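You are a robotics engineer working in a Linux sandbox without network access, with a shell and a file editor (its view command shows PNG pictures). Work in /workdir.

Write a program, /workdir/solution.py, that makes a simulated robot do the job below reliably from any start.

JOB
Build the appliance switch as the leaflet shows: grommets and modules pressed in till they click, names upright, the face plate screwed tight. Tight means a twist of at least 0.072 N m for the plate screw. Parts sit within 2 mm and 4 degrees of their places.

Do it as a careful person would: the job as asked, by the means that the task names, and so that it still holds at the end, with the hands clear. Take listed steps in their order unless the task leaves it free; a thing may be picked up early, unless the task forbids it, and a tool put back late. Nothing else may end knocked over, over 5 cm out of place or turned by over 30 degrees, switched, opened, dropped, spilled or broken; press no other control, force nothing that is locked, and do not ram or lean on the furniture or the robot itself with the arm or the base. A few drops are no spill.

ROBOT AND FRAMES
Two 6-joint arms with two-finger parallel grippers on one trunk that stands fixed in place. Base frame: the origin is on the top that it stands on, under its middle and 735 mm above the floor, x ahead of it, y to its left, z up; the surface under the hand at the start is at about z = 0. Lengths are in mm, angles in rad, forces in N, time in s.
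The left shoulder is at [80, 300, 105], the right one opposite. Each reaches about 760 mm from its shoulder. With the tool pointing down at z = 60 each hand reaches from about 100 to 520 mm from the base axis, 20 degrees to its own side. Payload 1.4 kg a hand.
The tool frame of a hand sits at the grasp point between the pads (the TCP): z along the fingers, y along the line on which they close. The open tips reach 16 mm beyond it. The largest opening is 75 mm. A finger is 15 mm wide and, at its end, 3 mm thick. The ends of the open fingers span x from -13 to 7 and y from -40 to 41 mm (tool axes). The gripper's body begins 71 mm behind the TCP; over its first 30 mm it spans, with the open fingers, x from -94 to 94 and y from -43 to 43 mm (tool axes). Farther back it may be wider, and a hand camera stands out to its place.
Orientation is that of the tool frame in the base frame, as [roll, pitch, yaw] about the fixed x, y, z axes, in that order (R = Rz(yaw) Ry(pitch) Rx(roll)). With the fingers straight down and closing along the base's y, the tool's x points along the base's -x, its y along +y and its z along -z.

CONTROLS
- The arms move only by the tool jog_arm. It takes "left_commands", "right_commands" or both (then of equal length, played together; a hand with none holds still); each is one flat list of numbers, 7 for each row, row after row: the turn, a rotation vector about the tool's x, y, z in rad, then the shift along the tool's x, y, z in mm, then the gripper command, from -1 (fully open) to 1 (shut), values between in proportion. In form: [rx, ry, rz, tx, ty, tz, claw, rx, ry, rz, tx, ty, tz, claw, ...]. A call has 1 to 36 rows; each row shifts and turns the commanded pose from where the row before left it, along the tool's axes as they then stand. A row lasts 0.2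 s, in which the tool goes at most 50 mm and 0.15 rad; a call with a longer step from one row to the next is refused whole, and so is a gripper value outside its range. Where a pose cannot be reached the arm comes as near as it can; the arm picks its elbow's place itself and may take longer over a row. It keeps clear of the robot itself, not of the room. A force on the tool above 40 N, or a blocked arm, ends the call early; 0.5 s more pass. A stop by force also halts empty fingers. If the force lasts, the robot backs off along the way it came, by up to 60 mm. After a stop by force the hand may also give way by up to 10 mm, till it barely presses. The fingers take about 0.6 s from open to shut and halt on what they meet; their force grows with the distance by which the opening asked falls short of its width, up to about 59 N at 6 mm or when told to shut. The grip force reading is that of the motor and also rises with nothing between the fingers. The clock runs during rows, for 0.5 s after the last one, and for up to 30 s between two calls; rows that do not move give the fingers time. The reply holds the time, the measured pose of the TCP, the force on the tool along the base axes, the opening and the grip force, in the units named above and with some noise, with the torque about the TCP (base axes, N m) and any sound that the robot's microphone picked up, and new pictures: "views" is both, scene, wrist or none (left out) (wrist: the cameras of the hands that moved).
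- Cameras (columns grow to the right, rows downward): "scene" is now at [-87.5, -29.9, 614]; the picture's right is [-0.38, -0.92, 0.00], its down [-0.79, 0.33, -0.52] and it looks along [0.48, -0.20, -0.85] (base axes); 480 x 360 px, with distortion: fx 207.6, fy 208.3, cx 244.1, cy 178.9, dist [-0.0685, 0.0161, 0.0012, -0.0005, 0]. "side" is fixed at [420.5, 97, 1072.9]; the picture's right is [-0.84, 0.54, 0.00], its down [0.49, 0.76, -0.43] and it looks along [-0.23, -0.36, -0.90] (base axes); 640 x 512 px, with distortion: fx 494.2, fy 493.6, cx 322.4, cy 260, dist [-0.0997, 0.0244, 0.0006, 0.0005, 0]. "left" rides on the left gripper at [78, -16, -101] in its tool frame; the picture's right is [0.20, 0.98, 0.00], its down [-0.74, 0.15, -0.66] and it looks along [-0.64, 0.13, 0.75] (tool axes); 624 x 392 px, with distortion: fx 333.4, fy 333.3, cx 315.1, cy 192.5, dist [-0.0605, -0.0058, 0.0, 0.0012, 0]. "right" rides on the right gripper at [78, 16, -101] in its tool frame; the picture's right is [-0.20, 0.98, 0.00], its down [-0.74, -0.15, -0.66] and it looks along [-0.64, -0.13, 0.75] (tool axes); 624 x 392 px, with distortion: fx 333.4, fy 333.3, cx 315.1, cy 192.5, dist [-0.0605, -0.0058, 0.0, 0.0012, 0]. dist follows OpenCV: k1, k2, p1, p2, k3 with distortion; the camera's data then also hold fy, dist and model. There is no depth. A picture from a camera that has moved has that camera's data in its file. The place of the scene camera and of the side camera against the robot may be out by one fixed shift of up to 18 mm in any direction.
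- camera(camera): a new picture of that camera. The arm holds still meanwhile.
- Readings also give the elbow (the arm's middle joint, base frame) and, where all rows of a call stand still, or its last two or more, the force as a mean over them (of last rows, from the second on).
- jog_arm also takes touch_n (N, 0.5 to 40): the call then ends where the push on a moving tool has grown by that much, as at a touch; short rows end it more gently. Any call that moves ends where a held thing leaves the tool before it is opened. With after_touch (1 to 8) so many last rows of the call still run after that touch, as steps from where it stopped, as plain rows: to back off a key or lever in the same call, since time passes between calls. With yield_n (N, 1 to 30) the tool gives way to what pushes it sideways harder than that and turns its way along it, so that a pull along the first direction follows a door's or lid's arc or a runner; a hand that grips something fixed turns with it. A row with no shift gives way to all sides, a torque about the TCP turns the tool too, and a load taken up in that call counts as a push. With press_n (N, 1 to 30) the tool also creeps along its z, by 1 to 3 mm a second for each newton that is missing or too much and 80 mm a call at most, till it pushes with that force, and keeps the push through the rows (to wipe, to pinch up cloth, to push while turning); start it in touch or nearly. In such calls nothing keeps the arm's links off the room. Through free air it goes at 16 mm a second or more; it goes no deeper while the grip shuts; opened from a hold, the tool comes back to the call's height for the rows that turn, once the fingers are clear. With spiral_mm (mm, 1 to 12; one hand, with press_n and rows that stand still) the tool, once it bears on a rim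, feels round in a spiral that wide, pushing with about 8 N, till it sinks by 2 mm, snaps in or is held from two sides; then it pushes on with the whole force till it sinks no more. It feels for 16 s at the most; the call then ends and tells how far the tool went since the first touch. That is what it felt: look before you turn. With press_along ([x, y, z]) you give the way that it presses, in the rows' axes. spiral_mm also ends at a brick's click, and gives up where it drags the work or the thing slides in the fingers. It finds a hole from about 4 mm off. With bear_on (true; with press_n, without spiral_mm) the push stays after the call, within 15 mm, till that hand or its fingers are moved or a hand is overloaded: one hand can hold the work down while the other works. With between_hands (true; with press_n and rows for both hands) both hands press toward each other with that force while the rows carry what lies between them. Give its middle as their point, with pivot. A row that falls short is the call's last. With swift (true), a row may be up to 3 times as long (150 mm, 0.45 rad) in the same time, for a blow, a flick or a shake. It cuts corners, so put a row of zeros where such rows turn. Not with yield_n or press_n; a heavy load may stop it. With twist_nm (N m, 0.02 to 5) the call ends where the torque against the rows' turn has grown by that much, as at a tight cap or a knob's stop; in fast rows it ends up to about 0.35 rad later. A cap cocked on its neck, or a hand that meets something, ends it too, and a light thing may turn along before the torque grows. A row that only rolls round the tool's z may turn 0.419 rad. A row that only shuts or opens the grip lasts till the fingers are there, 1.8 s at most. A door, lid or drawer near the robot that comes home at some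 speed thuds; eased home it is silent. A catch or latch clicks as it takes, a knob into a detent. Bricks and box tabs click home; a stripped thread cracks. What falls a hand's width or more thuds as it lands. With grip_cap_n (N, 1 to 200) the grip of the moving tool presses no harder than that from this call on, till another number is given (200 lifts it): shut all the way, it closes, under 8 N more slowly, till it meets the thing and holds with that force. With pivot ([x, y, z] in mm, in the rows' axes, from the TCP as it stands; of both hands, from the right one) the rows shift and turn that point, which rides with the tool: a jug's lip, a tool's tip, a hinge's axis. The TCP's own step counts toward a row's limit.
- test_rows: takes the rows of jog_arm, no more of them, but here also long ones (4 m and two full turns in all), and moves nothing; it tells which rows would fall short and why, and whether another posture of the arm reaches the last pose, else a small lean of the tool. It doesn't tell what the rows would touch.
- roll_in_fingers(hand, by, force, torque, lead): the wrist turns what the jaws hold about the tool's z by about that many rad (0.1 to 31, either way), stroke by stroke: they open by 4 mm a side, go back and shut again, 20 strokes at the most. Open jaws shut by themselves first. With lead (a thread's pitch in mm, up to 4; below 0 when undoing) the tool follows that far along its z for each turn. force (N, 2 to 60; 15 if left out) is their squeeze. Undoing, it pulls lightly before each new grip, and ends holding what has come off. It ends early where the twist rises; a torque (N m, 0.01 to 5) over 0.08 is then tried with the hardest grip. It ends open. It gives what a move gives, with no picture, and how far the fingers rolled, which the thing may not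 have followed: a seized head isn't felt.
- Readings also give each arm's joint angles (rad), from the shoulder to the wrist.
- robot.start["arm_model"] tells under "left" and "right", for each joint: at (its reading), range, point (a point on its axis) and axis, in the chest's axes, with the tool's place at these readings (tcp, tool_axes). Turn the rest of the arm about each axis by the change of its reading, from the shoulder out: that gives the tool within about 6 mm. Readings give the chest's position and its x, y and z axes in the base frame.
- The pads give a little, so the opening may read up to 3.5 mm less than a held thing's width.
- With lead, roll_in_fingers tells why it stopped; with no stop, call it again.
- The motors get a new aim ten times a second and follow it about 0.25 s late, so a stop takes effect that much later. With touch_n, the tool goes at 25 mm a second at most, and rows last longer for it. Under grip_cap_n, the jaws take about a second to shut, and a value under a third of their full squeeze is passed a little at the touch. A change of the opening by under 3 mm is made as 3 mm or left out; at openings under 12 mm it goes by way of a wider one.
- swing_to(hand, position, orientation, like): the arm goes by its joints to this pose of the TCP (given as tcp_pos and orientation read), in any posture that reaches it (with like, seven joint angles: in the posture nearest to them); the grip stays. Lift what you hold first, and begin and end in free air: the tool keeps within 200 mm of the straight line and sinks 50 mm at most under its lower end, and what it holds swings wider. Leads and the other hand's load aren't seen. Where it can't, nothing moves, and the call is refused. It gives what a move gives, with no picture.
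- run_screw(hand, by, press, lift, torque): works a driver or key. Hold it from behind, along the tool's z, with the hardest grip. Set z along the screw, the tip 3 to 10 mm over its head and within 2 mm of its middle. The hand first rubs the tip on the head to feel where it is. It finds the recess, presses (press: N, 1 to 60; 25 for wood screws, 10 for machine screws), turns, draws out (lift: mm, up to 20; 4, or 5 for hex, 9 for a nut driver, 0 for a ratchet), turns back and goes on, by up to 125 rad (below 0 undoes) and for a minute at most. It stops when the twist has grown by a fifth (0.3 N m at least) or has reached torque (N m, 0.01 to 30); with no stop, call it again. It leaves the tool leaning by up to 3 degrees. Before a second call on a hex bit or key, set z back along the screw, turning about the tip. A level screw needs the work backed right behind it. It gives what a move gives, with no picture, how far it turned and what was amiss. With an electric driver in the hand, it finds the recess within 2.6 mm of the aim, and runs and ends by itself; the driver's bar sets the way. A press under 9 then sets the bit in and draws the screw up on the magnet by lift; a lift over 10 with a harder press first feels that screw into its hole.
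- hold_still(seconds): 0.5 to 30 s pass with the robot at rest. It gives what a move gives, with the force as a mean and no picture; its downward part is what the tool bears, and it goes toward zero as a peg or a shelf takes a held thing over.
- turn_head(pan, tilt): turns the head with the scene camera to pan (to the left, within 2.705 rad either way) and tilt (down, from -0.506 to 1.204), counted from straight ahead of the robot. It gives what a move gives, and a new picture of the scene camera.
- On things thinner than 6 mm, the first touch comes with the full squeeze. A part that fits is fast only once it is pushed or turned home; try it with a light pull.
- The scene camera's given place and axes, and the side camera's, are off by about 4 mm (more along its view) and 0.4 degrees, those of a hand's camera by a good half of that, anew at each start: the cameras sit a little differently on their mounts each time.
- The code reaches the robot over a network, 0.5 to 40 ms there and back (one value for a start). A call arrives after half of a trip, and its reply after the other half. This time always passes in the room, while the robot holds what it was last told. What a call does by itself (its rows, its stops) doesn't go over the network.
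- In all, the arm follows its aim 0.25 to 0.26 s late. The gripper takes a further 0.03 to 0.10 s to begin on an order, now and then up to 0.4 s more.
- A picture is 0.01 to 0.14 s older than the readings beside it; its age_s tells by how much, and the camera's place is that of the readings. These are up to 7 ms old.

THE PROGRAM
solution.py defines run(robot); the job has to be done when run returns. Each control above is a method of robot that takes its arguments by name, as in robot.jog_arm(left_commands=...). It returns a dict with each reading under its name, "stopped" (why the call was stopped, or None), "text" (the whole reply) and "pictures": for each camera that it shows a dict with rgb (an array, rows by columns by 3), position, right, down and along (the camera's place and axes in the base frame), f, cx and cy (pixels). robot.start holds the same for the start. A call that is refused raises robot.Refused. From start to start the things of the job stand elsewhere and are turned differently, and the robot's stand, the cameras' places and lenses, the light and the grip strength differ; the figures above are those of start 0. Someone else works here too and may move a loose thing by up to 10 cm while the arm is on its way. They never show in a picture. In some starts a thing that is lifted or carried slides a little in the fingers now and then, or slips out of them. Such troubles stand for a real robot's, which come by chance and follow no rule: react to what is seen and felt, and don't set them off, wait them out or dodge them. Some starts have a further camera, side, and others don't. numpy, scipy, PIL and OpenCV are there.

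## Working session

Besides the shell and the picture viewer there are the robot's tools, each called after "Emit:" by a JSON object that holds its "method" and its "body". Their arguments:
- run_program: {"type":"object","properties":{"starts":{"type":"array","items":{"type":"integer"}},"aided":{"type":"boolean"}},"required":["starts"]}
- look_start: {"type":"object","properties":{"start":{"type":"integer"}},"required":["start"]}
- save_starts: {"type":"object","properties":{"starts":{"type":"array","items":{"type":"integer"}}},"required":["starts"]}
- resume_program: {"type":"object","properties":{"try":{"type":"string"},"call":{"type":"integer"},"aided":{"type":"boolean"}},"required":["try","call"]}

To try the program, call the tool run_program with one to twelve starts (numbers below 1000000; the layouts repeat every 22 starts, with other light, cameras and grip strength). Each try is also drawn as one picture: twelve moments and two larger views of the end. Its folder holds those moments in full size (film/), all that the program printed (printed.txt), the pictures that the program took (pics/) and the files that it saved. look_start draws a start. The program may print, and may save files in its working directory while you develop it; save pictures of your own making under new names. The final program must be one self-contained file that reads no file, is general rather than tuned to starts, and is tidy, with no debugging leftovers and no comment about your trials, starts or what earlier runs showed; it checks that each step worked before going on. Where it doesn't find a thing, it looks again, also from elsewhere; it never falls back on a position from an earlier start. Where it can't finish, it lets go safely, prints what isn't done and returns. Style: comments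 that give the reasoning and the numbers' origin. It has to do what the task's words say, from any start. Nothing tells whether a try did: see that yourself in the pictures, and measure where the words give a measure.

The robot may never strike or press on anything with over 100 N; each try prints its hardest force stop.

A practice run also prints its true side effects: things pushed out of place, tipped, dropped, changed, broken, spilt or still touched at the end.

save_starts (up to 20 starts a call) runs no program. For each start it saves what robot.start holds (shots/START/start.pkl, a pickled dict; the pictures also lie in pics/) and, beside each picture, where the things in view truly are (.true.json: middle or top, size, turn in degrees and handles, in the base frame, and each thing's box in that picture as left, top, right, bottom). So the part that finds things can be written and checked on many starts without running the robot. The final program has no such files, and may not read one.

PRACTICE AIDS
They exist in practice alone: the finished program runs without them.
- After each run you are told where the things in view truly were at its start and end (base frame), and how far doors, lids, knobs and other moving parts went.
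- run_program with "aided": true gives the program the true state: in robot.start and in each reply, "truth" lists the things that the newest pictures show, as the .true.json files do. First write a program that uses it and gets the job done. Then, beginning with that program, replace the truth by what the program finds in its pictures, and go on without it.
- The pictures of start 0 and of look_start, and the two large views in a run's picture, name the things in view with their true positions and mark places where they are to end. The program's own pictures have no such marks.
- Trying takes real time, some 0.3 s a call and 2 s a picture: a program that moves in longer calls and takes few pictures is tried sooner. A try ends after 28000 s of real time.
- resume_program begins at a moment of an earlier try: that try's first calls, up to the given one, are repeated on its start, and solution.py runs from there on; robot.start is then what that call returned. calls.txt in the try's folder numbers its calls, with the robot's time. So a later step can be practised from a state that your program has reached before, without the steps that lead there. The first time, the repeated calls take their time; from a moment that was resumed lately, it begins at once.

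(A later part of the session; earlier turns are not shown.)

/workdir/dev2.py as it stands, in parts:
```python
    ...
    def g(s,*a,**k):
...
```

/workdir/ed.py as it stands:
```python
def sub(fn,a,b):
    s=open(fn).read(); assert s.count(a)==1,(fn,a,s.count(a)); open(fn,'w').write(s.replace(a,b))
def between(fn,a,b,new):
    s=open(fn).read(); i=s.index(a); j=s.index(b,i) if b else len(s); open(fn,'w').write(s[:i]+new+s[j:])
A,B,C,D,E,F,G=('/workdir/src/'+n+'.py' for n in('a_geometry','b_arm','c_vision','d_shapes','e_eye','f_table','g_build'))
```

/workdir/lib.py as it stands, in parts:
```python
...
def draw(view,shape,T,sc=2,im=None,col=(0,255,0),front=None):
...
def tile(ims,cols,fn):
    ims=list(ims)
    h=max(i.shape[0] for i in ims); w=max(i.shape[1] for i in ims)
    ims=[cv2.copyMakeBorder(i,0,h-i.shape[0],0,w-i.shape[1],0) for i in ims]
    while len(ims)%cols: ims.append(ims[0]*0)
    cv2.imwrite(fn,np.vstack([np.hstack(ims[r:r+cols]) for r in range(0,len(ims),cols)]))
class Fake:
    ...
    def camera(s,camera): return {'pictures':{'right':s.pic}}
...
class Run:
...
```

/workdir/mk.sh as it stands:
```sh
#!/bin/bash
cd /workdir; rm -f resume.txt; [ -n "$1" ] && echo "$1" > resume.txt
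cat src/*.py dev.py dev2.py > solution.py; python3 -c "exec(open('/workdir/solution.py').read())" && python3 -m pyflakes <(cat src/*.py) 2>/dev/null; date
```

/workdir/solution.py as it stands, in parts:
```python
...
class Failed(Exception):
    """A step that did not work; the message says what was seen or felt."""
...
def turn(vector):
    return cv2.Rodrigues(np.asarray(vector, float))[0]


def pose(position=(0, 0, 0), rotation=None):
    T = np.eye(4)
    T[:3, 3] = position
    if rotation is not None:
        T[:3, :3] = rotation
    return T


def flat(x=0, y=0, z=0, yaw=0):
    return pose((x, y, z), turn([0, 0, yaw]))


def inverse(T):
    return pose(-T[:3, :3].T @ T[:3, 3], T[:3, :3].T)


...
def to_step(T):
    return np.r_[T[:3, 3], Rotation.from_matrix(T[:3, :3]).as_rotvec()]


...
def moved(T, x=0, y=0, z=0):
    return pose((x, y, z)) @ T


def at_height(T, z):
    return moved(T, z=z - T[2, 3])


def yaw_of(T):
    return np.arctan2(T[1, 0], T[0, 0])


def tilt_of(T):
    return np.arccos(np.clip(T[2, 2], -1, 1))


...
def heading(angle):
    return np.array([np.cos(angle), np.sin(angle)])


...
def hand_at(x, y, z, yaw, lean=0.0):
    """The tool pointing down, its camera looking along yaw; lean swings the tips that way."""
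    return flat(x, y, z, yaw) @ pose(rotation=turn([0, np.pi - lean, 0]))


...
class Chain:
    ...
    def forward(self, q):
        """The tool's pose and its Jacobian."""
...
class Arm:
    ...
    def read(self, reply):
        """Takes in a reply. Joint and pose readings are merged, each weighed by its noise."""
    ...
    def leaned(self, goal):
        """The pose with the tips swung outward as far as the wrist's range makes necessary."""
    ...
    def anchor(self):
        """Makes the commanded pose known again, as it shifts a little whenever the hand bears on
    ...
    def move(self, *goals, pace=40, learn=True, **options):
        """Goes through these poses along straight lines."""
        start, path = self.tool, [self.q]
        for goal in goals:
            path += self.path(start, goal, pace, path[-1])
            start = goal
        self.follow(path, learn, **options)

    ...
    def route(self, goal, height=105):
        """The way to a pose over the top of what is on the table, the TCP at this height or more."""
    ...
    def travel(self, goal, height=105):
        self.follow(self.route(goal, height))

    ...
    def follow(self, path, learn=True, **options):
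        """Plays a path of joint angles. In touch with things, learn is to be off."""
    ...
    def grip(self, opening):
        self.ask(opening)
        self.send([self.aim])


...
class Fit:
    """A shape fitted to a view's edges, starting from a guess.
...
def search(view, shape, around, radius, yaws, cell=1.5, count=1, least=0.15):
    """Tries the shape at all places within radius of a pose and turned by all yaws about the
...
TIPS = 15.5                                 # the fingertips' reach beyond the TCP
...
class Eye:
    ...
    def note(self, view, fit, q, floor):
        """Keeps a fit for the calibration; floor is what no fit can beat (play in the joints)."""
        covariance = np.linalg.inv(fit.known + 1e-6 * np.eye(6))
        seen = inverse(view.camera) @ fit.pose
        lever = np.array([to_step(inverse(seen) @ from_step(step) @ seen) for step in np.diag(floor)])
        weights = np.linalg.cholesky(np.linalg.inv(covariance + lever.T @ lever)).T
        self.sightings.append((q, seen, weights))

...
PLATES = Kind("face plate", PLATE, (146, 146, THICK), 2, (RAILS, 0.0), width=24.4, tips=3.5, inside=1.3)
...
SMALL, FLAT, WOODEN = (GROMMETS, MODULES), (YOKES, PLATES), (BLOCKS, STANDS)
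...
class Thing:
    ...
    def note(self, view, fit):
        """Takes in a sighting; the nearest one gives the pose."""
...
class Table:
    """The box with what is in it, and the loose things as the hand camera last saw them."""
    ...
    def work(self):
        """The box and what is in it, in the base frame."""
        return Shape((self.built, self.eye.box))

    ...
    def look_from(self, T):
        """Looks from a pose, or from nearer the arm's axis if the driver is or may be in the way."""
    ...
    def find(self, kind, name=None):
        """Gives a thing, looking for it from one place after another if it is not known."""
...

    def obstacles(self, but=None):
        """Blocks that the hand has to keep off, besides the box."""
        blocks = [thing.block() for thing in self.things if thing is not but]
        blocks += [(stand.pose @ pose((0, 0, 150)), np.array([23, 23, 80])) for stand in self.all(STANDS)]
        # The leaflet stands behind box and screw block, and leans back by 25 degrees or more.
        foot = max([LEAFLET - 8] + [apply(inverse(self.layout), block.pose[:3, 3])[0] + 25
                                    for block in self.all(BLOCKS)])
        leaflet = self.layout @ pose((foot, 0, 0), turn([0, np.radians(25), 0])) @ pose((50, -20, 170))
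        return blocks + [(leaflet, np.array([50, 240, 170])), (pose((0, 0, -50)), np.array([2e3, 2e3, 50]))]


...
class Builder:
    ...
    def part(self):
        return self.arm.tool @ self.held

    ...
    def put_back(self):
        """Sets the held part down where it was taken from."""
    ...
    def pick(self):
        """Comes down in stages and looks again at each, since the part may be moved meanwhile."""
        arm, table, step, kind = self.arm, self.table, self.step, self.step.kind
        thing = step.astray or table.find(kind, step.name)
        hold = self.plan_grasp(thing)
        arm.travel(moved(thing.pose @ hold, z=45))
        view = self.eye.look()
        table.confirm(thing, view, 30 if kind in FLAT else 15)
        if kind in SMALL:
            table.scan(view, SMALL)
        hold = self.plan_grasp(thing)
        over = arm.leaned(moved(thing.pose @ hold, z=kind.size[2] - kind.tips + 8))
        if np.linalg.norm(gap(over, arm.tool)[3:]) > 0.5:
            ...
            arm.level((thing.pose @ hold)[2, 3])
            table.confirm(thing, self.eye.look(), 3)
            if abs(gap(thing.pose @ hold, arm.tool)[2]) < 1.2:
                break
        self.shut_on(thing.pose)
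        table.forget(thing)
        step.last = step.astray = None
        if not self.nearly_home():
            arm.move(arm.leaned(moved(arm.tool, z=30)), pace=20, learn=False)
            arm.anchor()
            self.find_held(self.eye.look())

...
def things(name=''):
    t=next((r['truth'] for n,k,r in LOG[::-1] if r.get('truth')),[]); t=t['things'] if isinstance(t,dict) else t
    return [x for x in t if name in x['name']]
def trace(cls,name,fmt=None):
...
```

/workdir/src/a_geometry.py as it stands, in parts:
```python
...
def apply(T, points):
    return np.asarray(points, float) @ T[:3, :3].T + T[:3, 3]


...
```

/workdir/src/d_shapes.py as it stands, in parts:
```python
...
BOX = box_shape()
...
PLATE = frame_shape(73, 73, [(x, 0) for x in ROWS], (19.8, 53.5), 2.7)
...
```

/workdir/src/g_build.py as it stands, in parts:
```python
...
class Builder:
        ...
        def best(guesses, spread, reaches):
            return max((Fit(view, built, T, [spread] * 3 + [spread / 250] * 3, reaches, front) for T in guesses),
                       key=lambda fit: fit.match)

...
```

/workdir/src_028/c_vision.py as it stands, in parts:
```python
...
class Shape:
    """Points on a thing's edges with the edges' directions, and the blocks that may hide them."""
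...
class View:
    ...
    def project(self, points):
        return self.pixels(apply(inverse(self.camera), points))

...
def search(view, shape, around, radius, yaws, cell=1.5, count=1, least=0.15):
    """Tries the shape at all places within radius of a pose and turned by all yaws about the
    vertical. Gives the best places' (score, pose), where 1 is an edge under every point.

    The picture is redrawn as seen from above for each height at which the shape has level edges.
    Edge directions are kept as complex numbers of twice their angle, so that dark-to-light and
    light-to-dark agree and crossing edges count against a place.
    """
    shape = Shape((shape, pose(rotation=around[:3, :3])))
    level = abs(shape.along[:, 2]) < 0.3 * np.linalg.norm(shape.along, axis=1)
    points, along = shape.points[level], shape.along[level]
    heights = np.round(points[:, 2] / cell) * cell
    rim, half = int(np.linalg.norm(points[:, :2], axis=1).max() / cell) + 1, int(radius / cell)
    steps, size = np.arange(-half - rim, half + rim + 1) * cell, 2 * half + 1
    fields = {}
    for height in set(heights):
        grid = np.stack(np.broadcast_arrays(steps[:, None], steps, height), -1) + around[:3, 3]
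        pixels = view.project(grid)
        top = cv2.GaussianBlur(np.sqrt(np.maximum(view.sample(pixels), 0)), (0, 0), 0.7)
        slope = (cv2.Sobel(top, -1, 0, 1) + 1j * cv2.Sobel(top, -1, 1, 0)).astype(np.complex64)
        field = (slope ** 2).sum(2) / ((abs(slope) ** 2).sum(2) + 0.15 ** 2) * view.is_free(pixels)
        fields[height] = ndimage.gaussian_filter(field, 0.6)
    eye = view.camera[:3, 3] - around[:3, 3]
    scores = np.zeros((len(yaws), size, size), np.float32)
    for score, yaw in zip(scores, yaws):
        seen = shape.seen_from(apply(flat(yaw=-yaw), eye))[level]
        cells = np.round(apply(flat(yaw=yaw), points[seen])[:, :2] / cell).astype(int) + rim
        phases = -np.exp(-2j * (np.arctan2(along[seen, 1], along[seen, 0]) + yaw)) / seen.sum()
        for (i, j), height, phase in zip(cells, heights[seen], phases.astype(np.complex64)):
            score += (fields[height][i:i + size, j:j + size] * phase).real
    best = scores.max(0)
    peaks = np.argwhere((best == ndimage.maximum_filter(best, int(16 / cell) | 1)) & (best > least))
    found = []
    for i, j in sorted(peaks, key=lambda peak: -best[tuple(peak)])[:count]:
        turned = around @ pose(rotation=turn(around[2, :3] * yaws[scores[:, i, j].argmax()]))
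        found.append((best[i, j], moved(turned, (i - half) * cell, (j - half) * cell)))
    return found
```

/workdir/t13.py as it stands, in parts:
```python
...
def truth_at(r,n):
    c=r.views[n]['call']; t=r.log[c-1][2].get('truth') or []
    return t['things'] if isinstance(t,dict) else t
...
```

```bash
cd /workdir; cp -r src src_031; python3 - <<'E'
from ed import *
sub(F,'''    def obstacles(self, but=None):''','''    def find_fallen(self, kind, last):
        """Gives a flat part that has left the fingers at last, or None. It may lean on anything
        there, so all heights and tilts are tried."""
        bearing = np.arctan2(*(last[:2, 3] - self.arm.axis)[::-1])
        tilts = [tilt for tilt in itertools.product(np.arange(-3, 4) * 0.16, repeat=2) if np.hypot(*tilt) < 0.52]
        for yaw in bearing + np.array([0, -0.8, 0.8]):
            view, guesses = self.look_from(hand_at(*(last[:2, 3] - 50 * heading(yaw)), 150, yaw)), []
            for tilt, height in itertools.product(tilts, range(4, 85, 10)):
                around = pose((*last[:2, 3], height), turn([*tilt, 0])) @ flat(yaw=yaw_of(last))
                guesses += search(view, kind.shape, around, 80, np.arange(-0.6, 0.61, 0.08), 4)
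            fits = [Fit(view, kind.shape, T, [6, 6, 8, 0.1, 0.1, 0.1], (10, 8, 6, 4, 3, 2), self.work())
                    for _, T in sorted(guesses, key=lambda guess: -guess[0])[:30]]
            fit = max((fit for fit in fits if fit.shown > 0.4), key=lambda fit: fit.match, default=None)
            if fit and fit.match > 0.8:
                return Thing(kind, fit.pose)

    def obstacles(self, but=None):''')
sub(G,'''        thing = step.astray or table.find(kind, step.name)
''','''        if step.last is not None and not step.astray and kind in FLAT:
            step.astray = table.find_fallen(kind, step.last)
        thing = step.astray or table.find(kind, step.name)
''')
sub(G,'''            arm.move(arm.leaned(moved(arm.tool, z=30)), pace=20, learn=False)
            arm.anchor()
''','''            tilt = tilt_of(thing.pose)
            arm.move(arm.leaned(moved(arm.tool, z=30 + 70 * tilt)), pace=20, learn=False)
            if tilt > 0.04:                         # its low edge would catch on the way
                arm.move(arm.leaned(flat(*self.part()[:3, 3], yaw_of(self.part())) @ inverse(self.held)), pace=20)
            arm.anchor()
''')
E
cat > dev3.py <<'E'

# ---- test drops of flat parts
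trace(Table,'find_fallen',lambda s,r,k,l:('last',l[:3,3].round(),'->',None if r is None else (r.pose[:3,3].round(),round(np.degrees(yaw_of(r.pose))),round(np.degrees(tilt_of(r.pose)))),[(x['centre'],x['yaw'],x['tilt']) for x in things(k.name)]))
_ff=Table.find_fallen
def find_fallen(s,k,l):
    n=len(VIEWS)
    try: return _ff(s,k,l)
    finally:
        for v in VIEWS[n:]: v.update(fallen=(k.name,l,s.built))
Table.find_fallen=find_fallen
RNG=[]
_co=Builder.carry_over
def carry_over(s,T):
    if not RNG: RNG.append(np.random.default_rng(int(abs(s.arm.offsets[1])*1e6)))
    st=s.step; st.drops=getattr(st,'drops',0)
    if st.kind in FLAT and st.drops<DROPS.get(st.title,0):
        st.drops+=1
        over = at_height(s.eye.box @ T, st.entry + 14) @ inverse(s.held)
        if st.drops>1: s.arm.travel(moved(st.home @ inverse(s.held), z=60))
        path=s.arm.route(over, 85 + max(st.kind.tips, 8) + TIPS)
        P=np.array([s.arm.chain.forward(q)[0][:2,3] for q in path]); d=np.r_[0,np.cumsum(np.linalg.norm(np.diff(P,axis=0),axis=1))]
        f=RNG[0].uniform(0.1,1.0); k=int(np.searchsorted(d,f*d[-1]))
        s.arm.follow(path[:k+1]); s.arm.grip(st.kind.width+16); note('  DROP',round(f,2),s.part()[:3,3].round())
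        raise Failed('test drop')
    if st.kind is PLATES and QUICK: s.put_back(); raise KeyboardInterrupt
    _co(s,T)
Builder.carry_over=carry_over
DROPS={'top yoke':1,'bottom yoke':1,'face plate':2}; QUICK=1
if QUICK:
    RIGHT_VIEWS=()
    _ls=leaflet_steps
    def leaflet_steps(): return [s for s in _ls() if s.kind in FLAT]
    _run2=run
    def run(robot):
        try: _run2(robot)
        except KeyboardInterrupt: print('quick end')
E
./mk.sh; cat dev3.py >> solution.py; python3 -c "exec(open('/workdir/solution.py').read())"; python3 - <<'E'
from t13 import *
r=Run('runs/030_start50'); v=r.view(137); print(truth_at(r,137)[:0],[(x['centre'],x['yaw'],x['tilt']) for x in truth_at(r,137) if 'face' in x['name']])
class A: axis=np.array([60,-300.])
class Ey: arm=A; box=v.box
t=Table(Ey); t.look_from=lambda T:v
t0=time.time(); th=t.find_fallen(PLATES,flat(360,-280,90,np.pi+.1)); print(time.time()-t0, th and to_step(th.pose))
E
```

```text
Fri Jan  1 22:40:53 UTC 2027
[] [([358.0, -295.0, 73.0], -91.0, 0)]
53.64179563522339 None
```

```bash
cd /workdir; cat > t60.py <<'E'
from t13 import *
r=Run('runs/030_start50'); ims=[]
for n in (137,138):
    v=r.view(n); T=v.box@flat(3,0,69,np.pi)
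    f=Fit(v,PLATE,T,[6,6,8,.1,.1,.1],(10,8,6,4,3,2),Shape((BOX,v.box))); print(f.match,f.shown,to_step(f.pose))
    for h in (54,64,69,74):
        t0=time.time(); g=search(v,PLATE,flat(360,-280,h,np.pi+.1),80,np.arange(-.6,.61,.08),4); print(h,g[0][0],to_step(g[0][1]),time.time()-t0)
    ims.append(draw(v,PLATE,f.pose,1.5))
tile(ims,2,'v/a.png')
E
python3 t60.py
```

```text
0.8757763975155279 0.7030567685589519 [ 356.01 -293.33   69.8     0.01   -0.01    3.12]
54 0.38018584 [ 360.   -300.     54.     -0.     -0.     -3.08] 0.03164339065551758
64 0.4788824 [ 356.   -296.     64.      0.      0.      3.12] 0.03120565414428711
69 0.48448572 [ 356.   -292.     69.      0.      0.      3.12] 0.028833389282226562
74 0.47996944 [ 356.   -292.     74.      0.      0.      3.12] 0.02953028678894043
0.95625 0.7079646017699115 [ 356.31 -292.09   69.43    0.01   -0.01    3.13]
54 0.38227093 [ 356.   -280.     54.      0.      0.      3.12] 0.031812429428100586
64 0.42443097 [ 360.   -292.     64.      0.      0.      3.12] 0.03106212615966797
69 0.45655143 [ 356.   -292.     69.      0.      0.      3.12] 0.0312657356262207
74 0.4313554 [ 352.   -292.     74.      0.      0.      3.12] 0.03052997589111328
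```

View /workdir/v/a.png

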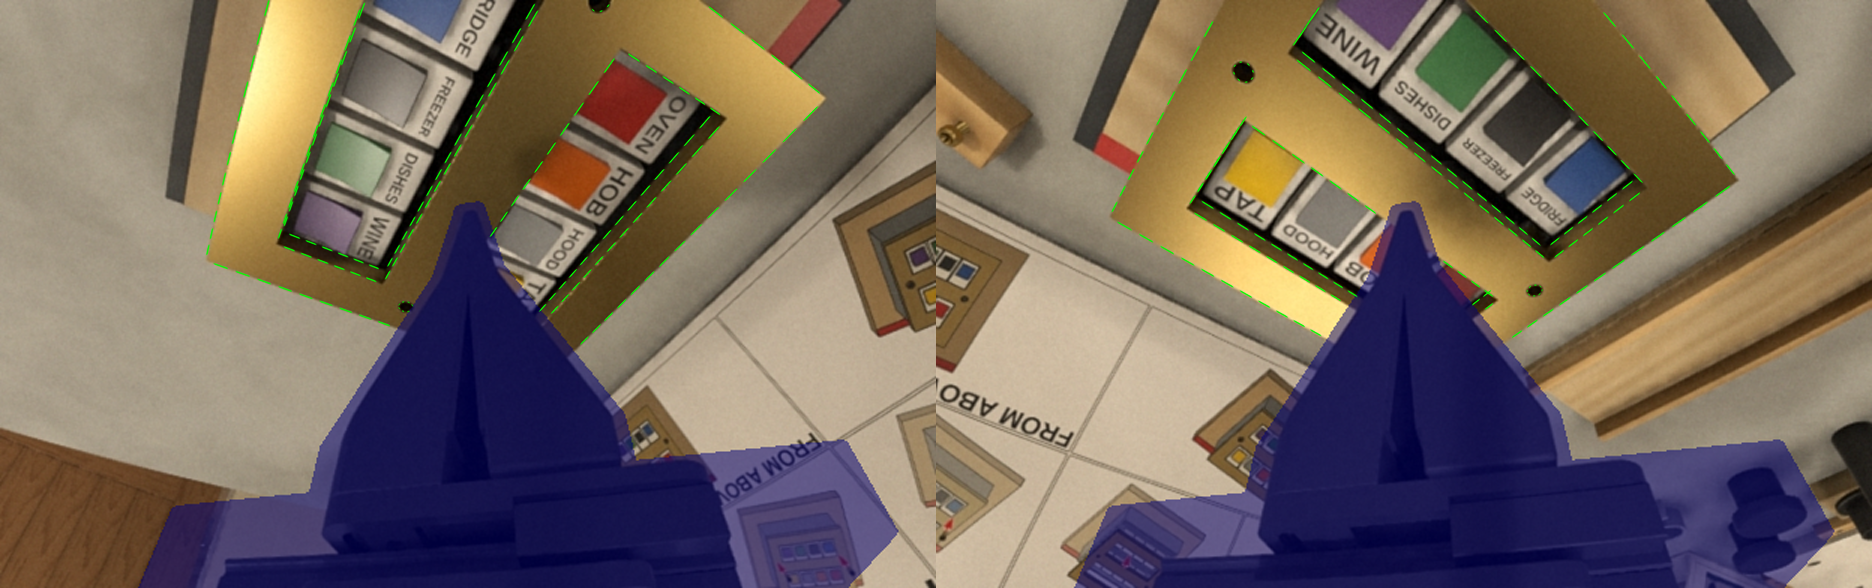

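```bash
cd /workdir; python3 - <<'E'
from ed import *
sub(C,'''    """Tries the shape at all places within radius of a pose and turned by all yaws about the
    vertical. Gives the best places' (score, pose), where 1 is an edge under every point.
''','''    """Tries the shape at all places within radius of a pose, in that pose's plane, and turned by
    all yaws. Gives the best places' (score, pose), where 1 is an edge under every point.
''')
sub(C,'''    shape = Shape((shape, pose(rotation=around[:3, :3])))
    level =''','''    level =''')
sub(C,'''        grid = np.stack(np.broadcast_arrays(steps[:, None], steps, height), -1) + around[:3, 3]
        pixels = view.project(grid)
''','''        pixels = view.project(apply(around, np.stack(np.broadcast_arrays(steps[:, None], steps, height), -1)))
''')
sub(C,'''    eye = view.camera[:3, 3] - around[:3, 3]
''','''    eye = apply(inverse(around), view.camera[:3, 3])
''')
between(C,'''    found = []
    for i, j in sorted(peaks''','''    return found
''','''    return [(best[i, j], around @ flat((i - half) * cell, (j - half) * cell, 0, yaws[scores[:, i, j].argmax()]))
            for i, j in sorted(peaks, key=lambda peak: -best[tuple(peak)])[:count]]
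''')
E
tail -22 src/c_vision.py; cat ed.py
```

```text
    rim, half = int(np.linalg.norm(points[:, :2], axis=1).max() / cell) + 1, int(radius / cell)
    steps, size = np.arange(-half - rim, half + rim + 1) * cell, 2 * half + 1
    fields = {}
    for height in set(heights):
        pixels = view.project(apply(around, np.stack(np.broadcast_arrays(steps[:, None], steps, height), -1)))
        top = cv2.GaussianBlur(np.sqrt(np.maximum(view.sample(pixels), 0)), (0, 0), 0.7)
        slope = (cv2.Sobel(top, -1, 0, 1) + 1j * cv2.Sobel(top, -1, 1, 0)).astype(np.complex64)
        field = (slope ** 2).sum(2) / ((abs(slope) ** 2).sum(2) + 0.15 ** 2) * view.is_free(pixels)
        fields[height] = ndimage.gaussian_filter(field, 0.6)
    eye = apply(inverse(around), view.camera[:3, 3])
    scores = np.zeros((len(yaws), size, size), np.float32)
    for score, yaw in zip(scores, yaws):
        seen = shape.seen_from(apply(flat(yaw=-yaw), eye))[level]
        cells = np.round(apply(flat(yaw=yaw), points[seen])[:, :2] / cell).astype(int) + rim
        phases = -np.exp(-2j * (np.arctan2(along[seen, 1], along[seen, 0]) + yaw)) / seen.sum()
        for (i, j), height, phase in zip(cells, heights[seen], phases.astype(np.complex64)):
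            score += (fields[height][i:i + size, j:j + size] * phase).real
    best = scores.max(0)
    peaks = np.argwhere((best == ndimage.maximum_filter(best, int(16 / cell) | 1)) & (best > least))
    return [(best[i, j], around @ flat((i - half) * cell, (j - half) * cell, 0, yaws[scores[:, i, j].argmax()]))
            for i, j in sorted(peaks, key=lambda peak: -best[tuple(peak)])[:count]]
    return found
def sub(fn,a,b):
    s=open(fn).read(); assert s.count(a)==1,(fn,a,s.count(a)); open(fn,'w').write(s.replace(a,b))
def between(fn,a,b,new):
    s=open(fn).read(); i=s.index(a); j=s.index(b,i) if b else len(s); open(fn,'w').write(s[:i]+new+s[j:])
A,B,C,D,E,F,G=('/workdir/src/'+n+'.py' for n in('a_geometry','b_arm','c_vision','d_shapes','e_eye','f_table','g_build'))
```

```bash
cd /workdir; python3 - <<'E'
from ed import *
sub(C,'''    return found
''','')
E
python3 - <<'E'
from t13 import *
r=Run('runs/030_start50')
for n in (137,138):
    v=r.view(n)
    class A: axis=np.array([60,-300.])
    class Ey: arm=A; box=v.box
    t=Table(Ey); t.look_from=lambda T:v
    t0=time.time(); th=t.find_fallen(PLATES,flat(360,-280,90,np.pi+.1)); print(time.time()-t0, th and to_step(th.pose))
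E
sed -i 's/last\[:2, 3\] - 50 \* heading(yaw)), 150, yaw/last[:2, 3] - 30 * heading(yaw)), 160, yaw/' src/f_table.py; ./mk.sh; cat dev3.py >> solution.py
```

```text
11.235814332962036 [ 356.02 -293.32   69.76    0.01   -0.01    3.12]
11.342524528503418 [ 356.32 -292.1    69.4     0.01   -0.01    3.13]
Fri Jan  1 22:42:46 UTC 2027
```

Emit:
{"method": "run_program", "body": {"starts": [66,67,68,69,70,71], "aided": true}}

```text
start 66: the program crashed; ended at 367 s after 234 calls; force stops 0; side effects: none; picture: runs/033_start66/film.png
truly, at the start (base frame, mm): grid yoke middle [147.0, -56.0, 22.0], turned -100.0 degrees; grid yoke middle [224.0, -70.0, 22.0], turned -100.0 degrees; face plate middle [349.0, -92.0, 22.0], turned -100.0 degrees; cable grommet middle [335.0, -464.0, 8.0], turned -77.0 degrees; cable grommet middle [274.0, -518.0, 8.0], turned -63.0 degrees; oven switch module middle [326.0, -525.0, 17.0], turned -88.0 degrees; hob switch module middle [182.0, -574.0, 17.0], turned -104.0 degrees; hood switch module middle [322.0, -610.0, 17.0], turned -99.0 degrees; boiling tap switch module middle [181.0, -350.0, 17.0], turned -89.0 degrees; fridge switch module middle [234.0, -668.0, 17.0], turned -106.0 degrees; freezer switch module middle [253.0, -584.0, 17.0], turned -104.0 degrees; dishwasher switch module middle [178.0, -419.0, 17.0], turned -100.0 degrees; wine cooler switch module middle [255.0, -462.0, 17.0], turned -103.0 degrees; leg socket middle [356.0, 243.0, 28.0], turned -90.0 degrees; levelling foot middle [465.0, 243.0, 21.0], turned -90.0 degrees; socket block middle [310.0, 243.0, 9.0], turned -90.0 degrees
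truly, at the end (base frame, mm): grid yoke middle [323.0, -295.0, 52.0], turned -90.0 degrees; grid yoke middle [387.0, -295.0, 52.0], turned -90.0 degrees; face plate middle [354.0, -273.0, 64.0], turned -91.0 degrees; cable grommet middle [335.0, -464.0, 8.0], turned -77.0 degrees; cable grommet middle [274.0, -518.0, 8.0], turned -63.0 degrees; oven switch module middle [326.0, -525.0, 17.0], turned -88.0 degrees; hob switch module middle [182.0, -574.0, 17.0], turned -104.0 degrees; hood switch module middle [322.0, -610.0, 17.0], turned -99.0 degrees; boiling tap switch module middle [181.0, -350.0, 17.0], turned -89.0 degrees; fridge switch module middle [234.0, -668.0, 17.0], turned -106.0 degrees; freezer switch module middle [253.0, -584.0, 17.0], turned -104.0 degrees; dishwasher switch module middle [178.0, -419.0, 17.0], turned -100.0 degrees; wine cooler switch module middle [255.0, -462.0, 17.0], turned -103.0 degrees; leg socket middle [356.0, 243.0, 28.0], turned -90.0 degrees; levelling foot middle [465.0, 243.0, 21.0], turned -90.0 degrees; socket block middle [310.0, 243.0, 9.0], turned -90.0 degrees
top yoke: test drop
bottom yoke: test drop
face plate: test drop
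bottom yoke: the fingers shut to 0.0 mm, which is no screw's head
bottom yoke: the box was not where it had been
bottom yoke: the fingers shut to 0.0 mm, which is no screw's head
bottom yoke: the box was not where it had been
face plate: the box was not where it had been
face plate: the box was not where it had been
face plate: the box was not where it had been
face plate: the box was not where it had been
Stopped: the twist was not reached at the bottom yoke and the face plate. Not done: tightening.
Traceback (most recent call last):
  File "solution.py", line 1968, in run
    try: _run2(robot)
         ~~~~~^^^^^^^
  File "solution.py", line 1854, in run
    finally: pickle.dump(dict(log=LOG,views=VIEWS,moves=MOVES,real=(T0,time.time()),start={k:v for k,v in robot.start.items() if k!='pictures'}),open('log.pkl','wb'))
             ~~~~~~~~~~~^^^^^^^^^^^^^^^^^^^^^^^^^^^^^^^^^^^^^^^^^^^^^^^^^^^^^^^^^^^^^^^^^^^^^^^^^^^^^^^^^^^^^^^^^^^^^^^^^^^^^^^^^^^^^^^^^^^^^^^^^^^^^^^^^^^^^^^^^^^^^^
_pickle.PicklingError: Can't pickle <class '<run_path>.Shape'>: import of module '<run_path>' failed

start 67: the program crashed; ended at 292 s after 194 calls; force stops 0; side effects: none; picture: runs/033_start67/film.png
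truly, at the start (base frame, mm): grid yoke middle [234.0, -94.0, 22.0], turned -91.0 degrees; grid yoke middle [312.0, -96.0, 22.0], turned -91.0 degrees; face plate middle [439.0, -99.0, 22.0], turned -91.0 degrees; cable grommet middle [363.0, -447.0, 8.0], turned -115.0 degrees; cable grommet middle [390.0, -538.0, 8.0], turned -60.0 degrees; oven switch module middle [304.0, -522.0, 17.0], turned -82.0 degrees; hob switch module middle [170.0, -509.0, 17.0], turned -85.0 degrees; hood switch module middle [340.0, -665.0, 17.0], turned -89.0 degrees; boiling tap switch module middle [193.0, -451.0, 17.0], turned -56.0 degrees; fridge switch module middle [112.0, -559.0, 17.0], turned -108.0 degrees; freezer switch module middle [325.0, -614.0, 17.0], turned -70.0 degrees; dishwasher switch module middle [243.0, -533.0, 17.0], turned -92.0 degrees; wine cooler switch module middle [272.0, -456.0, 17.0], turned -85.0 degrees; leg socket middle [356.0, 243.0, 28.0], turned -90.0 degrees; levelling foot middle [465.0, 243.0, 21.0], turned -90.0 degrees; socket block middle [310.0, 243.0, 9.0], turned -90.0 degrees
truly, at the end (base frame, mm): grid yoke middle [323.0, -295.0, 52.0], turned -90.0 degrees; grid yoke middle [387.0, -295.0, 52.0], turned -90.0 degrees; face plate middle [438.0, -98.0, 22.0], turned -91.0 degrees; cable grommet middle [363.0, -447.0, 8.0], turned -115.0 degrees; cable grommet middle [390.0, -538.0, 8.0], turned -60.0 degrees; oven switch module middle [304.0, -522.0, 17.0], turned -82.0 degrees; hob switch module middle [170.0, -509.0, 17.0], turned -85.0 degrees; hood switch module middle [340.0, -665.0, 17.0], turned -89.0 degrees; boiling tap switch module middle [193.0, -451.0, 17.0], turned -56.0 degrees; fridge switch module middle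 [112.0, -559.0, 17.0], turned -108.0 degrees; freezer switch module middle [325.0, -614.0, 17.0], turned -70.0 degrees; dishwasher switch module middle [243.0, -533.0, 17.0], turned -92.0 degrees; wine cooler switch module middle [272.0, -456.0, 17.0], turned -85.0 degrees; leg socket middle [356.0, 243.0, 28.0], turned -90.0 degrees; levelling foot middle [465.0, 243.0, 21.0], turned -90.0 degrees; plate rest middle [359.0, -97.0, 9.0], turned -91.0 degrees
top yoke: test drop
bottom yoke: test drop
face plate: test drop
face plate: test drop
Traceback (most recent call last):
  File "solution.py", line 1852, in run
    try: _run(Rec(robot))
         ~~~~^^^^^^^^^^^^
  File "solution.py", line 1808, in run
    jobs[0][1]()
    ~~~~~~~~~~^^
  File "solution.py", line 1325, in fit_part
    self.persist(step, advance)
    ~~~~~~~~~~~~^^^^^^^^^^^^^^^
  File "solution.py", line 1921, in persist
    pickle.dump(STATES,open('states.pkl','wb')); note('==',title,'call',s.arm.robot.n+RESUME.get('call',0)); _persist(s,step,adv,*a,**k)
                                                                                                             ~~~~~~~~^^^^^^^^^^^^^^^^^^^
  File "solution.py", line 1297, in persist
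    if advance():
       ~~~~~~~^^
  File "solution.py", line 1316, in advance
    self.insert()
    ~~~~~~~~~~~^^
  File "solution.py", line 1863, in g
    try: r=f(s,*a,**k)
           ~^^^^^^^^^^
  File "solution.py", line 1667, in insert
    entry = self.line_up()
  File "solution.py", line 1863, in g
    try: r=f(s,*a,**k)
           ~^^^^^^^^^^
  File "solution.py", line 1613, in line_up
    self.carry_over(step.seat)
    ~~~~~~~~~~~~~~~^^^^^^^^^^^
  File "solution.py", line 1958, in carry_over
    if st.kind is PLATES and QUICK: s.put_back(); raise KeyboardInterrupt
                                                  ^^^^^^^^^^^^^^^^^^^^^^^
KeyboardInterrupt

During handling of the above exception, another exception occurred:

Traceback (most recent call last):
  File "solution.py", line 1968, in run
    try: _run2(robot)
         ~~~~~^^^^^^^
  File "solution.py", line 1854, in run
    finally: pickle.dump(dict(log=LOG,views=VIEWS,moves=MOVES,real=(T0,time.time()),start={k:v for k,v in robot.start.items() if k!='pictures'}),open('log.pkl','wb'))
             ~~~~~~~~~~~^^^^^^^^^^^^^^^^^^^^^^^^^^^^^^^^^^^^^^^^^^^^^^^^^^^^^^^^^^^^^^^^^^^^^^^^^^^^^^^^^^^^^^^^^^^^^^^^^^^^^^^^^^^^^^^^^^^^^^^^^^^^^^^^^^^^^^^^^^^^^^
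_pickle.PicklingError: Can't pickle <class '<run_path>.Shape'>: import of module '<run_path>' failed

start 68: the program crashed; ended at 249 s after 163 calls; force stops 0; side effects: none; picture: runs/033_start68/film.png
truly, at the start (base frame, mm): grid yoke middle [231.0, -61.0, 22.0], turned -95.0 degrees; grid yoke middle [309.0, -68.0, 22.0], turned -95.0 degrees; face plate middle [435.0, -80.0, 22.0], turned -95.0 degrees; cable grommet middle [355.0, -454.0, 8.0], turned -118.0 degrees; cable grommet middle [367.0, -529.0, 8.0], turned -89.0 degrees; oven switch module middle [299.0, -499.0, 17.0], turned -99.0 degrees; hob switch module middle [178.0, -482.0, 17.0], turned -104.0 degrees; hood switch module middle [368.0, -639.0, 17.0], turned -69.0 degrees; boiling tap switch module middle [192.0, -431.0, 17.0], turned -118.0 degrees; fridge switch module middle [193.0, -596.0, 17.0], turned -104.0 degrees; freezer switch module middle [259.0, -594.0, 17.0], turned -90.0 degrees; dishwasher switch module middle [237.0, -515.0, 17.0], turned -95.0 degrees; wine cooler switch module middle [297.0, -453.0, 17.0], turned -85.0 degrees; leg socket middle [356.0, 243.0, 28.0], turned -90.0 degrees; levelling foot middle [465.0, 243.0, 21.0], turned -90.0 degrees; socket block middle [310.0, 243.0, 9.0], turned -90.0 degrees
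truly, at the end (base frame, mm): grid yoke middle [323.0, -295.0, 52.0], turned -90.0 degrees; grid yoke middle [387.0, -295.0, 52.0], turned -90.0 degrees; face plate middle [435.0, -79.0, 22.0], turned -95.0 degrees; cable grommet middle [355.0, -454.0, 8.0], turned -118.0 degrees; cable grommet middle [367.0, -529.0, 8.0], turned -89.0 degrees; oven switch module middle [299.0, -499.0, 17.0], turned -99.0 degrees; hob switch module middle [178.0, -482.0, 17.0], turned -104.0 degrees; hood switch module middle [368.0, -639.0, 17.0], turned -69.0 degrees; boiling tap switch module middle [192.0, -431.0, 17.0], turned -118.0 degrees; fridge switch module middle [193.0, -596.0, 17.0], turned -104.0 degrees; freezer switch module middle [259.0, -594.0, 17.0], turned -90.0 degrees; dishwasher switch module middle [237.0, -515.0, 17.0], turned -95.0 degrees; wine cooler switch module middle [297.0, -453.0, 17.0], turned -85.0 degrees; leg socket middle [356.0, 243.0, 28.0], turned -90.0 degrees; levelling foot middle [465.0, 243.0, 21.0], turned -90.0 degrees; plate rest middle [356.0, -73.0, 9.0], turned -95.0 degrees
top yoke: test drop
bottom yoke: test drop
bottom yoke: it is not home yet
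face plate: stopped in row 4 (right hand): the held thing left the tool; the commanded pose is now the measured one
face plate: test drop
face plate: test drop
Traceback (most recent call last):
  File "solution.py", line 1852, in run
    try: _run(Rec(robot))
         ~~~~^^^^^^^^^^^^
  File "solution.py", line 1808, in run
    jobs[0][1]()
    ~~~~~~~~~~^^
  File "solution.py", line 1325, in fit_part
    self.persist(step, advance)
    ~~~~~~~~~~~~^^^^^^^^^^^^^^^
  File "solution.py", line 1921, in persist
    pickle.dump(STATES,open('states.pkl','wb')); note('==',title,'call',s.arm.robot.n+RESUME.get('call',0)); _persist(s,step,adv,*a,**k)
                                                                                                             ~~~~~~~~^^^^^^^^^^^^^^^^^^^
  File "solution.py", line 1297, in persist
    if advance():
       ~~~~~~~^^
  File "solution.py", line 1316, in advance
    self.insert()
    ~~~~~~~~~~~^^
  File "solution.py", line 1863, in g
    try: r=f(s,*a,**k)
           ~^^^^^^^^^^
  File "solution.py", line 1667, in insert
    entry = self.line_up()
  File "solution.py", line 1863, in g
    try: r=f(s,*a,**k)
           ~^^^^^^^^^^
  File "solution.py", line 1613, in line_up
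    self.carry_over(step.seat)
    ~~~~~~~~~~~~~~~^^^^^^^^^^^
  File "solution.py", line 1958, in carry_over
    if st.kind is PLATES and QUICK: s.put_back(); raise KeyboardInterrupt
                                                  ^^^^^^^^^^^^^^^^^^^^^^^
KeyboardInterrupt

During handling of the above exception, another exception occurred:

Traceback (most recent call last):
  File "solution.py", line 1968, in run
    try: _run2(robot)
         ~~~~~^^^^^^^
  File "solution.py", line 1854, in run
    finally: pickle.dump(dict(log=LOG,views=VIEWS,moves=MOVES,real=(T0,time.time()),start={k:v for k,v in robot.start.items() if k!='pictures'}),open('log.pkl','wb'))
             ~~~~~~~~~~~^^^^^^^^^^^^^^^^^^^^^^^^^^^^^^^^^^^^^^^^^^^^^^^^^^^^^^^^^^^^^^^^^^^^^^^^^^^^^^^^^^^^^^^^^^^^^^^^^^^^^^^^^^^^^^^^^^^^^^^^^^^^^^^^^^^^^^^^^^^^^^
_pickle.PicklingError: Can't pickle <class '<run_path>.Shape'>: import of module '<run_path>' failed

start 69: the program crashed; ended at 326 s after 195 calls; force stops 0; side effects: none; picture: runs/033_start69/film.png
truly, at the start (base frame, mm): grid yoke middle [191.0, -59.0, 22.0], turned -93.0 degrees; grid yoke middle [269.0, -62.0, 22.0], turned -93.0 degrees; face plate middle [396.0, -68.0, 22.0], turned -93.0 degrees; cable grommet middle [372.0, -468.0, 8.0], turned -104.0 degrees; cable grommet middle [320.0, -558.0, 8.0], turned -120.0 degrees; oven switch module middle [313.0, -498.0, 17.0], turned -99.0 degrees; hob switch module middle [175.0, -574.0, 17.0], turned -96.0 degrees; hood switch module middle [390.0, -597.0, 17.0], turned -104.0 degrees; boiling tap switch module middle [196.0, -400.0, 17.0], turned -58.0 degrees; fridge switch module middle [254.0, -661.0, 17.0], turned -87.0 degrees; freezer switch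 module middle [204.0, -453.0, 17.0], turned -106.0 degrees; dishwasher switch module middle [172.0, -513.0, 17.0], turned -125.0 degrees; wine cooler switch module middle [318.0, -447.0, 17.0], turned -78.0 degrees; leg socket middle [356.0, 243.0, 28.0], turned -90.0 degrees; levelling foot middle [465.0, 243.0, 21.0], turned -90.0 degrees; socket block middle [310.0, 243.0, 9.0], turned -90.0 degrees
truly, at the end (base frame, mm): grid yoke middle [387.0, -295.0, 52.0], turned -90.0 degrees; grid yoke middle [323.0, -295.0, 52.0], turned -90.0 degrees; face plate middle [396.0, -67.0, 22.0], turned -93.0 degrees; cable grommet middle [372.0, -468.0, 8.0], turned -104.0 degrees; cable grommet middle [320.0, -558.0, 8.0], turned -120.0 degrees; oven switch module middle [313.0, -498.0, 17.0], turned -99.0 degrees; hob switch module middle [175.0, -574.0, 17.0], turned -96.0 degrees; hood switch module middle [390.0, -597.0, 17.0], turned -104.0 degrees; boiling tap switch module middle [196.0, -400.0, 17.0], turned -58.0 degrees; fridge switch module middle [254.0, -661.0, 17.0], turned -87.0 degrees; freezer switch module middle [204.0, -453.0, 17.0], turned -106.0 degrees; dishwasher switch module middle [172.0, -513.0, 17.0], turned -125.0 degrees; wine cooler switch module middle [318.0, -447.0, 17.0], turned -78.0 degrees; leg socket middle [356.0, 243.0, 28.0], turned -90.0 degrees; levelling foot middle [465.0, 243.0, 21.0], turned -90.0 degrees; plate rest middle [316.0, -64.0, 9.0], turned -93.0 degrees
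top yoke: test drop
bottom yoke: test drop
face plate: test drop
face plate: it is not home yet
face plate: test drop
face plate: it is not home yet
Traceback (most recent call last):
  File "solution.py", line 1852, in run
    try: _run(Rec(robot))
         ~~~~^^^^^^^^^^^^
  File "solution.py", line 1808, in run
    jobs[0][1]()
    ~~~~~~~~~~^^
  File "solution.py", line 1325, in fit_part
    self.persist(step, advance)
    ~~~~~~~~~~~~^^^^^^^^^^^^^^^
  File "solution.py", line 1921, in persist
    pickle.dump(STATES,open('states.pkl','wb')); note('==',title,'call',s.arm.robot.n+RESUME.get('call',0)); _persist(s,step,adv,*a,**k)
                                                                                                             ~~~~~~~~^^^^^^^^^^^^^^^^^^^
  File "solution.py", line 1297, in persist
    if advance():
       ~~~~~~~^^
  File "solution.py", line 1316, in advance
    self.insert()
    ~~~~~~~~~~~^^
  File "solution.py", line 1863, in g
    try: r=f(s,*a,**k)
           ~^^^^^^^^^^
  File "solution.py", line 1667, in insert
    entry = self.line_up()
  File "solution.py", line 1863, in g
    try: r=f(s,*a,**k)
           ~^^^^^^^^^^
  File "solution.py", line 1613, in line_up
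    self.carry_over(step.seat)
    ~~~~~~~~~~~~~~~^^^^^^^^^^^
  File "solution.py", line 1958, in carry_over
    if st.kind is PLATES and QUICK: s.put_back(); raise KeyboardInterrupt
                                                  ^^^^^^^^^^^^^^^^^^^^^^^
KeyboardInterrupt

During handling of the above exception, another exception occurred:

Traceback (most recent call last):
  File "solution.py", line 1968, in run
    try: _run2(robot)
         ~~~~~^^^^^^^
  File "solution.py", line 1854, in run
    finally: pickle.dump(dict(log=LOG,views=VIEWS,moves=MOVES,real=(T0,time.time()),start={k:v for k,v in robot.start.items() if k!='pictures'}),open('log.pkl','wb'))
             ~~~~~~~~~~~^^^^^^^^^^^^^^^^^^^^^^^^^^^^^^^^^^^^^^^^^^^^^^^^^^^^^^^^^^^^^^^^^^^^^^^^^^^^^^^^^^^^^^^^^^^^^^^^^^^^^^^^^^^^^^^^^^^^^^^^^^^^^^^^^^^^^^^^^^^^^^
_pickle.PicklingError: Can't pickle <class '<run_path>.Shape'>: import of module '<run_path>' failed

start 70: the program crashed; ended at 296 s after 194 calls; force stops 0; side effects: none; picture: runs/033_start70/film.png
truly, at the start (base frame, mm): grid yoke middle [157.0, -119.0, 22.0], turned -82.0 degrees; grid yoke middle [234.0, -109.0, 22.0], turned -82.0 degrees; face plate middle [360.0, -91.0, 22.0], turned -82.0 degrees; cable grommet middle [390.0, -454.0, 8.0], turned -69.0 degrees; cable grommet middle [379.0, -519.0, 8.0], turned -90.0 degrees; oven switch module middle [329.0, -518.0, 17.0], turned -103.0 degrees; hob switch module middle [154.0, -497.0, 17.0], turned -74.0 degrees; hood switch module middle [398.0, -641.0, 17.0], turned -88.0 degrees; boiling tap switch module middle [189.0, -418.0, 17.0], turned -124.0 degrees; fridge switch module middle [242.0, -577.0, 17.0], turned -85.0 degrees; freezer switch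 module middle [358.0, -586.0, 17.0], turned -66.0 degrees; dishwasher switch module middle [250.0, -451.0, 17.0], turned -87.0 degrees; wine cooler switch module middle [322.0, -449.0, 17.0], turned -100.0 degrees; leg socket middle [356.0, 243.0, 28.0], turned -90.0 degrees; levelling foot middle [465.0, 243.0, 21.0], turned -90.0 degrees; socket block middle [310.0, 243.0, 9.0], turned -90.0 degrees
truly, at the end (base frame, mm): grid yoke middle [323.0, -295.0, 52.0], turned -90.0 degrees; grid yoke middle [387.0, -295.0, 52.0], turned -90.0 degrees; face plate middle [359.0, -91.0, 22.0], turned -82.0 degrees; cable grommet middle [390.0, -454.0, 8.0], turned -69.0 degrees; cable grommet middle [379.0, -519.0, 8.0], turned -90.0 degrees; oven switch module middle [329.0, -518.0, 17.0], turned -103.0 degrees; hob switch module middle [154.0, -497.0, 17.0], turned -74.0 degrees; hood switch module middle [398.0, -641.0, 17.0], turned -88.0 degrees; boiling tap switch module middle [189.0, -418.0, 17.0], turned -124.0 degrees; fridge switch module middle [242.0, -577.0, 17.0], turned -85.0 degrees; freezer switch module middle [358.0, -586.0, 17.0], turned -66.0 degrees; dishwasher switch module middle [250.0, -451.0, 17.0], turned -87.0 degrees; wine cooler switch module middle [322.0, -449.0, 17.0], turned -100.0 degrees; leg socket middle [356.0, 243.0, 28.0], turned -90.0 degrees; levelling foot middle [465.0, 243.0, 21.0], turned -90.0 degrees; plate rest middle [281.0, -102.0, 9.0], turned -82.0 degrees
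top yoke: test drop
bottom yoke: test drop
face plate: test drop
face plate: it is not home yet
face plate: test drop
Traceback (most recent call last):
  File "solution.py", line 1852, in run
    try: _run(Rec(robot))
         ~~~~^^^^^^^^^^^^
  File "solution.py", line 1808, in run
    jobs[0][1]()
    ~~~~~~~~~~^^
  File "solution.py", line 1325, in fit_part
    self.persist(step, advance)
    ~~~~~~~~~~~~^^^^^^^^^^^^^^^
  File "solution.py", line 1921, in persist
    pickle.dump(STATES,open('states.pkl','wb')); note('==',title,'call',s.arm.robot.n+RESUME.get('call',0)); _persist(s,step,adv,*a,**k)
                                                                                                             ~~~~~~~~^^^^^^^^^^^^^^^^^^^
  File "solution.py", line 1297, in persist
    if advance():
       ~~~~~~~^^
  File "solution.py", line 1316, in advance
    self.insert()
    ~~~~~~~~~~~^^
  File "solution.py", line 1863, in g
    try: r=f(s,*a,**k)
           ~^^^^^^^^^^
  File "solution.py", line 1667, in insert
    entry = self.line_up()
  File "solution.py", line 1863, in g
    try: r=f(s,*a,**k)
           ~^^^^^^^^^^
  File "solution.py", line 1613, in line_up
    self.carry_over(step.seat)
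    ~~~~~~~~~~~~~~~^^^^^^^^^^^
  File "solution.py", line 1958, in carry_over
    if st.kind is PLATES and QUICK: s.put_back(); raise KeyboardInterrupt
                                                  ^^^^^^^^^^^^^^^^^^^^^^^
KeyboardInterrupt

During handling of the above exception, another exception occurred:

Traceback (most recent call last):
  File "solution.py", line 1968, in run
    try: _run2(robot)
         ~~~~~^^^^^^^
  File "solution.py", line 1854, in run
    finally: pickle.dump(dict(log=LOG,views=VIEWS,moves=MOVES,real=(T0,time.time()),start={k:v for k,v in robot.start.items() if k!='pictures'}),open('log.pkl','wb'))
             ~~~~~~~~~~~^^^^^^^^^^^^^^^^^^^^^^^^^^^^^^^^^^^^^^^^^^^^^^^^^^^^^^^^^^^^^^^^^^^^^^^^^^^^^^^^^^^^^^^^^^^^^^^^^^^^^^^^^^^^^^^^^^^^^^^^^^^^^^^^^^^^^^^^^^^^^^
_pickle.PicklingError: Can't pickle <class '<run_path>.Shape'>: import of module '<run_path>' failed

start 71: the program crashed; ended at 607 s after 285 calls; force stops 0; side effects: none; picture: runs/033_start71/film.png
truly, at the start (base frame, mm): grid yoke middle [165.0, -57.0, 22.0], turned -98.0 degrees; grid yoke middle [242.0, -69.0, 22.0], turned -98.0 degrees; face plate middle [368.0, -87.0, 22.0], turned -98.0 degrees; cable grommet middle [353.0, -442.0, 8.0], turned -98.0 degrees; cable grommet middle [398.0, -478.0, 8.0], turned -100.0 degrees; oven switch module middle [339.0, -499.0, 17.0], turned -96.0 degrees; hob switch module middle [142.0, -494.0, 17.0], turned -90.0 degrees; hood switch module middle [360.0, -675.0, 17.0], turned -99.0 degrees; boiling tap switch module middle [169.0, -426.0, 17.0], turned -109.0 degrees; fridge switch module middle [302.0, -640.0, 17.0], turned -98.0 degrees; freezer switch module middle [317.0, -578.0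, 17.0], turned -75.0 degrees; dishwasher switch module middle [252.0, -548.0, 17.0], turned -69.0 degrees; wine cooler switch module middle [293.0, -448.0, 17.0], turned -78.0 degrees; leg socket middle [356.0, 243.0, 28.0], turned -90.0 degrees; levelling foot middle [465.0, 243.0, 21.0], turned -90.0 degrees; socket block middle [310.0, 243.0, 9.0], turned -90.0 degrees
truly, at the end (base frame, mm): grid yoke middle [314.0, -254.0, 53.0], turned -90.0 degrees; grid yoke middle [389.0, -295.0, 52.0], turned -90.0 degrees; face plate middle [365.0, -87.0, 22.0], turned -100.0 degrees; cable grommet middle [353.0, -442.0, 8.0], turned -98.0 degrees; cable grommet middle [398.0, -478.0, 8.0], turned -100.0 degrees; oven switch module middle [339.0, -499.0, 17.0], turned -96.0 degrees; hob switch module middle [142.0, -494.0, 17.0], turned -90.0 degrees; hood switch module middle [360.0, -675.0, 17.0], turned -99.0 degrees; boiling tap switch module middle [169.0, -426.0, 17.0], turned -109.0 degrees; fridge switch module middle [302.0, -640.0, 17.0], turned -98.0 degrees; freezer switch module middle [317.0, -578.0, 17.0], turned -75.0 degrees; dishwasher switch module middle [252.0, -548.0, 17.0], turned -69.0 degrees; wine cooler switch module middle [293.0, -448.0, 17.0], turned -78.0 degrees; plate screw middle [446.0, -495.0, 21.0], turned -101.0 degrees; leg socket middle [356.0, 243.0, 28.0], turned -90.0 degrees; levelling foot middle [465.0, 243.0, 21.0], turned -90.0 degrees
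top yoke: test drop
bottom yoke: test drop
bottom yoke: the fingers shut to 50.3 mm, which is no yoke
bottom yoke: the fingers shut to 50.7 mm, which is no yoke
bottom yoke: the fingers shut to 50.7 mm, which is no yoke
bottom yoke: the fingers shut to 50.3 mm, which is no yoke
bottom yoke: the fingers shut to 50.3 mm, which is no yoke
bottom yoke: the fingers shut to 50.7 mm, which is no yoke
bottom yoke: the fingers shut to 50.3 mm, which is no yoke
bottom yoke: the fingers shut to 50.3 mm, which is no yoke
bottom yoke: the fingers shut to 50.3 mm, which is no yoke
bottom yoke: the fingers shut to 50.3 mm, which is no yoke
bottom yoke: the fingers shut to 50.7 mm, which is no yoke
Stopped: bottom yoke: given up. Not done: bottom yoke, face plate, tightening.
Traceback (most recent call last):
  File "solution.py", line 1968, in run
    try: _run2(robot)
         ~~~~~^^^^^^^
  File "solution.py", line 1854, in run
    finally: pickle.dump(dict(log=LOG,views=VIEWS,moves=MOVES,real=(T0,time.time()),start={k:v for k,v in robot.start.items() if k!='pictures'}),open('log.pkl','wb'))
             ~~~~~~~~~~~^^^^^^^^^^^^^^^^^^^^^^^^^^^^^^^^^^^^^^^^^^^^^^^^^^^^^^^^^^^^^^^^^^^^^^^^^^^^^^^^^^^^^^^^^^^^^^^^^^^^^^^^^^^^^^^^^^^^^^^^^^^^^^^^^^^^^^^^^^^^^^
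_pickle.PicklingError: Can't pickle <class '<run_path>.Shape'>: import of module '<run_path>' failed
```

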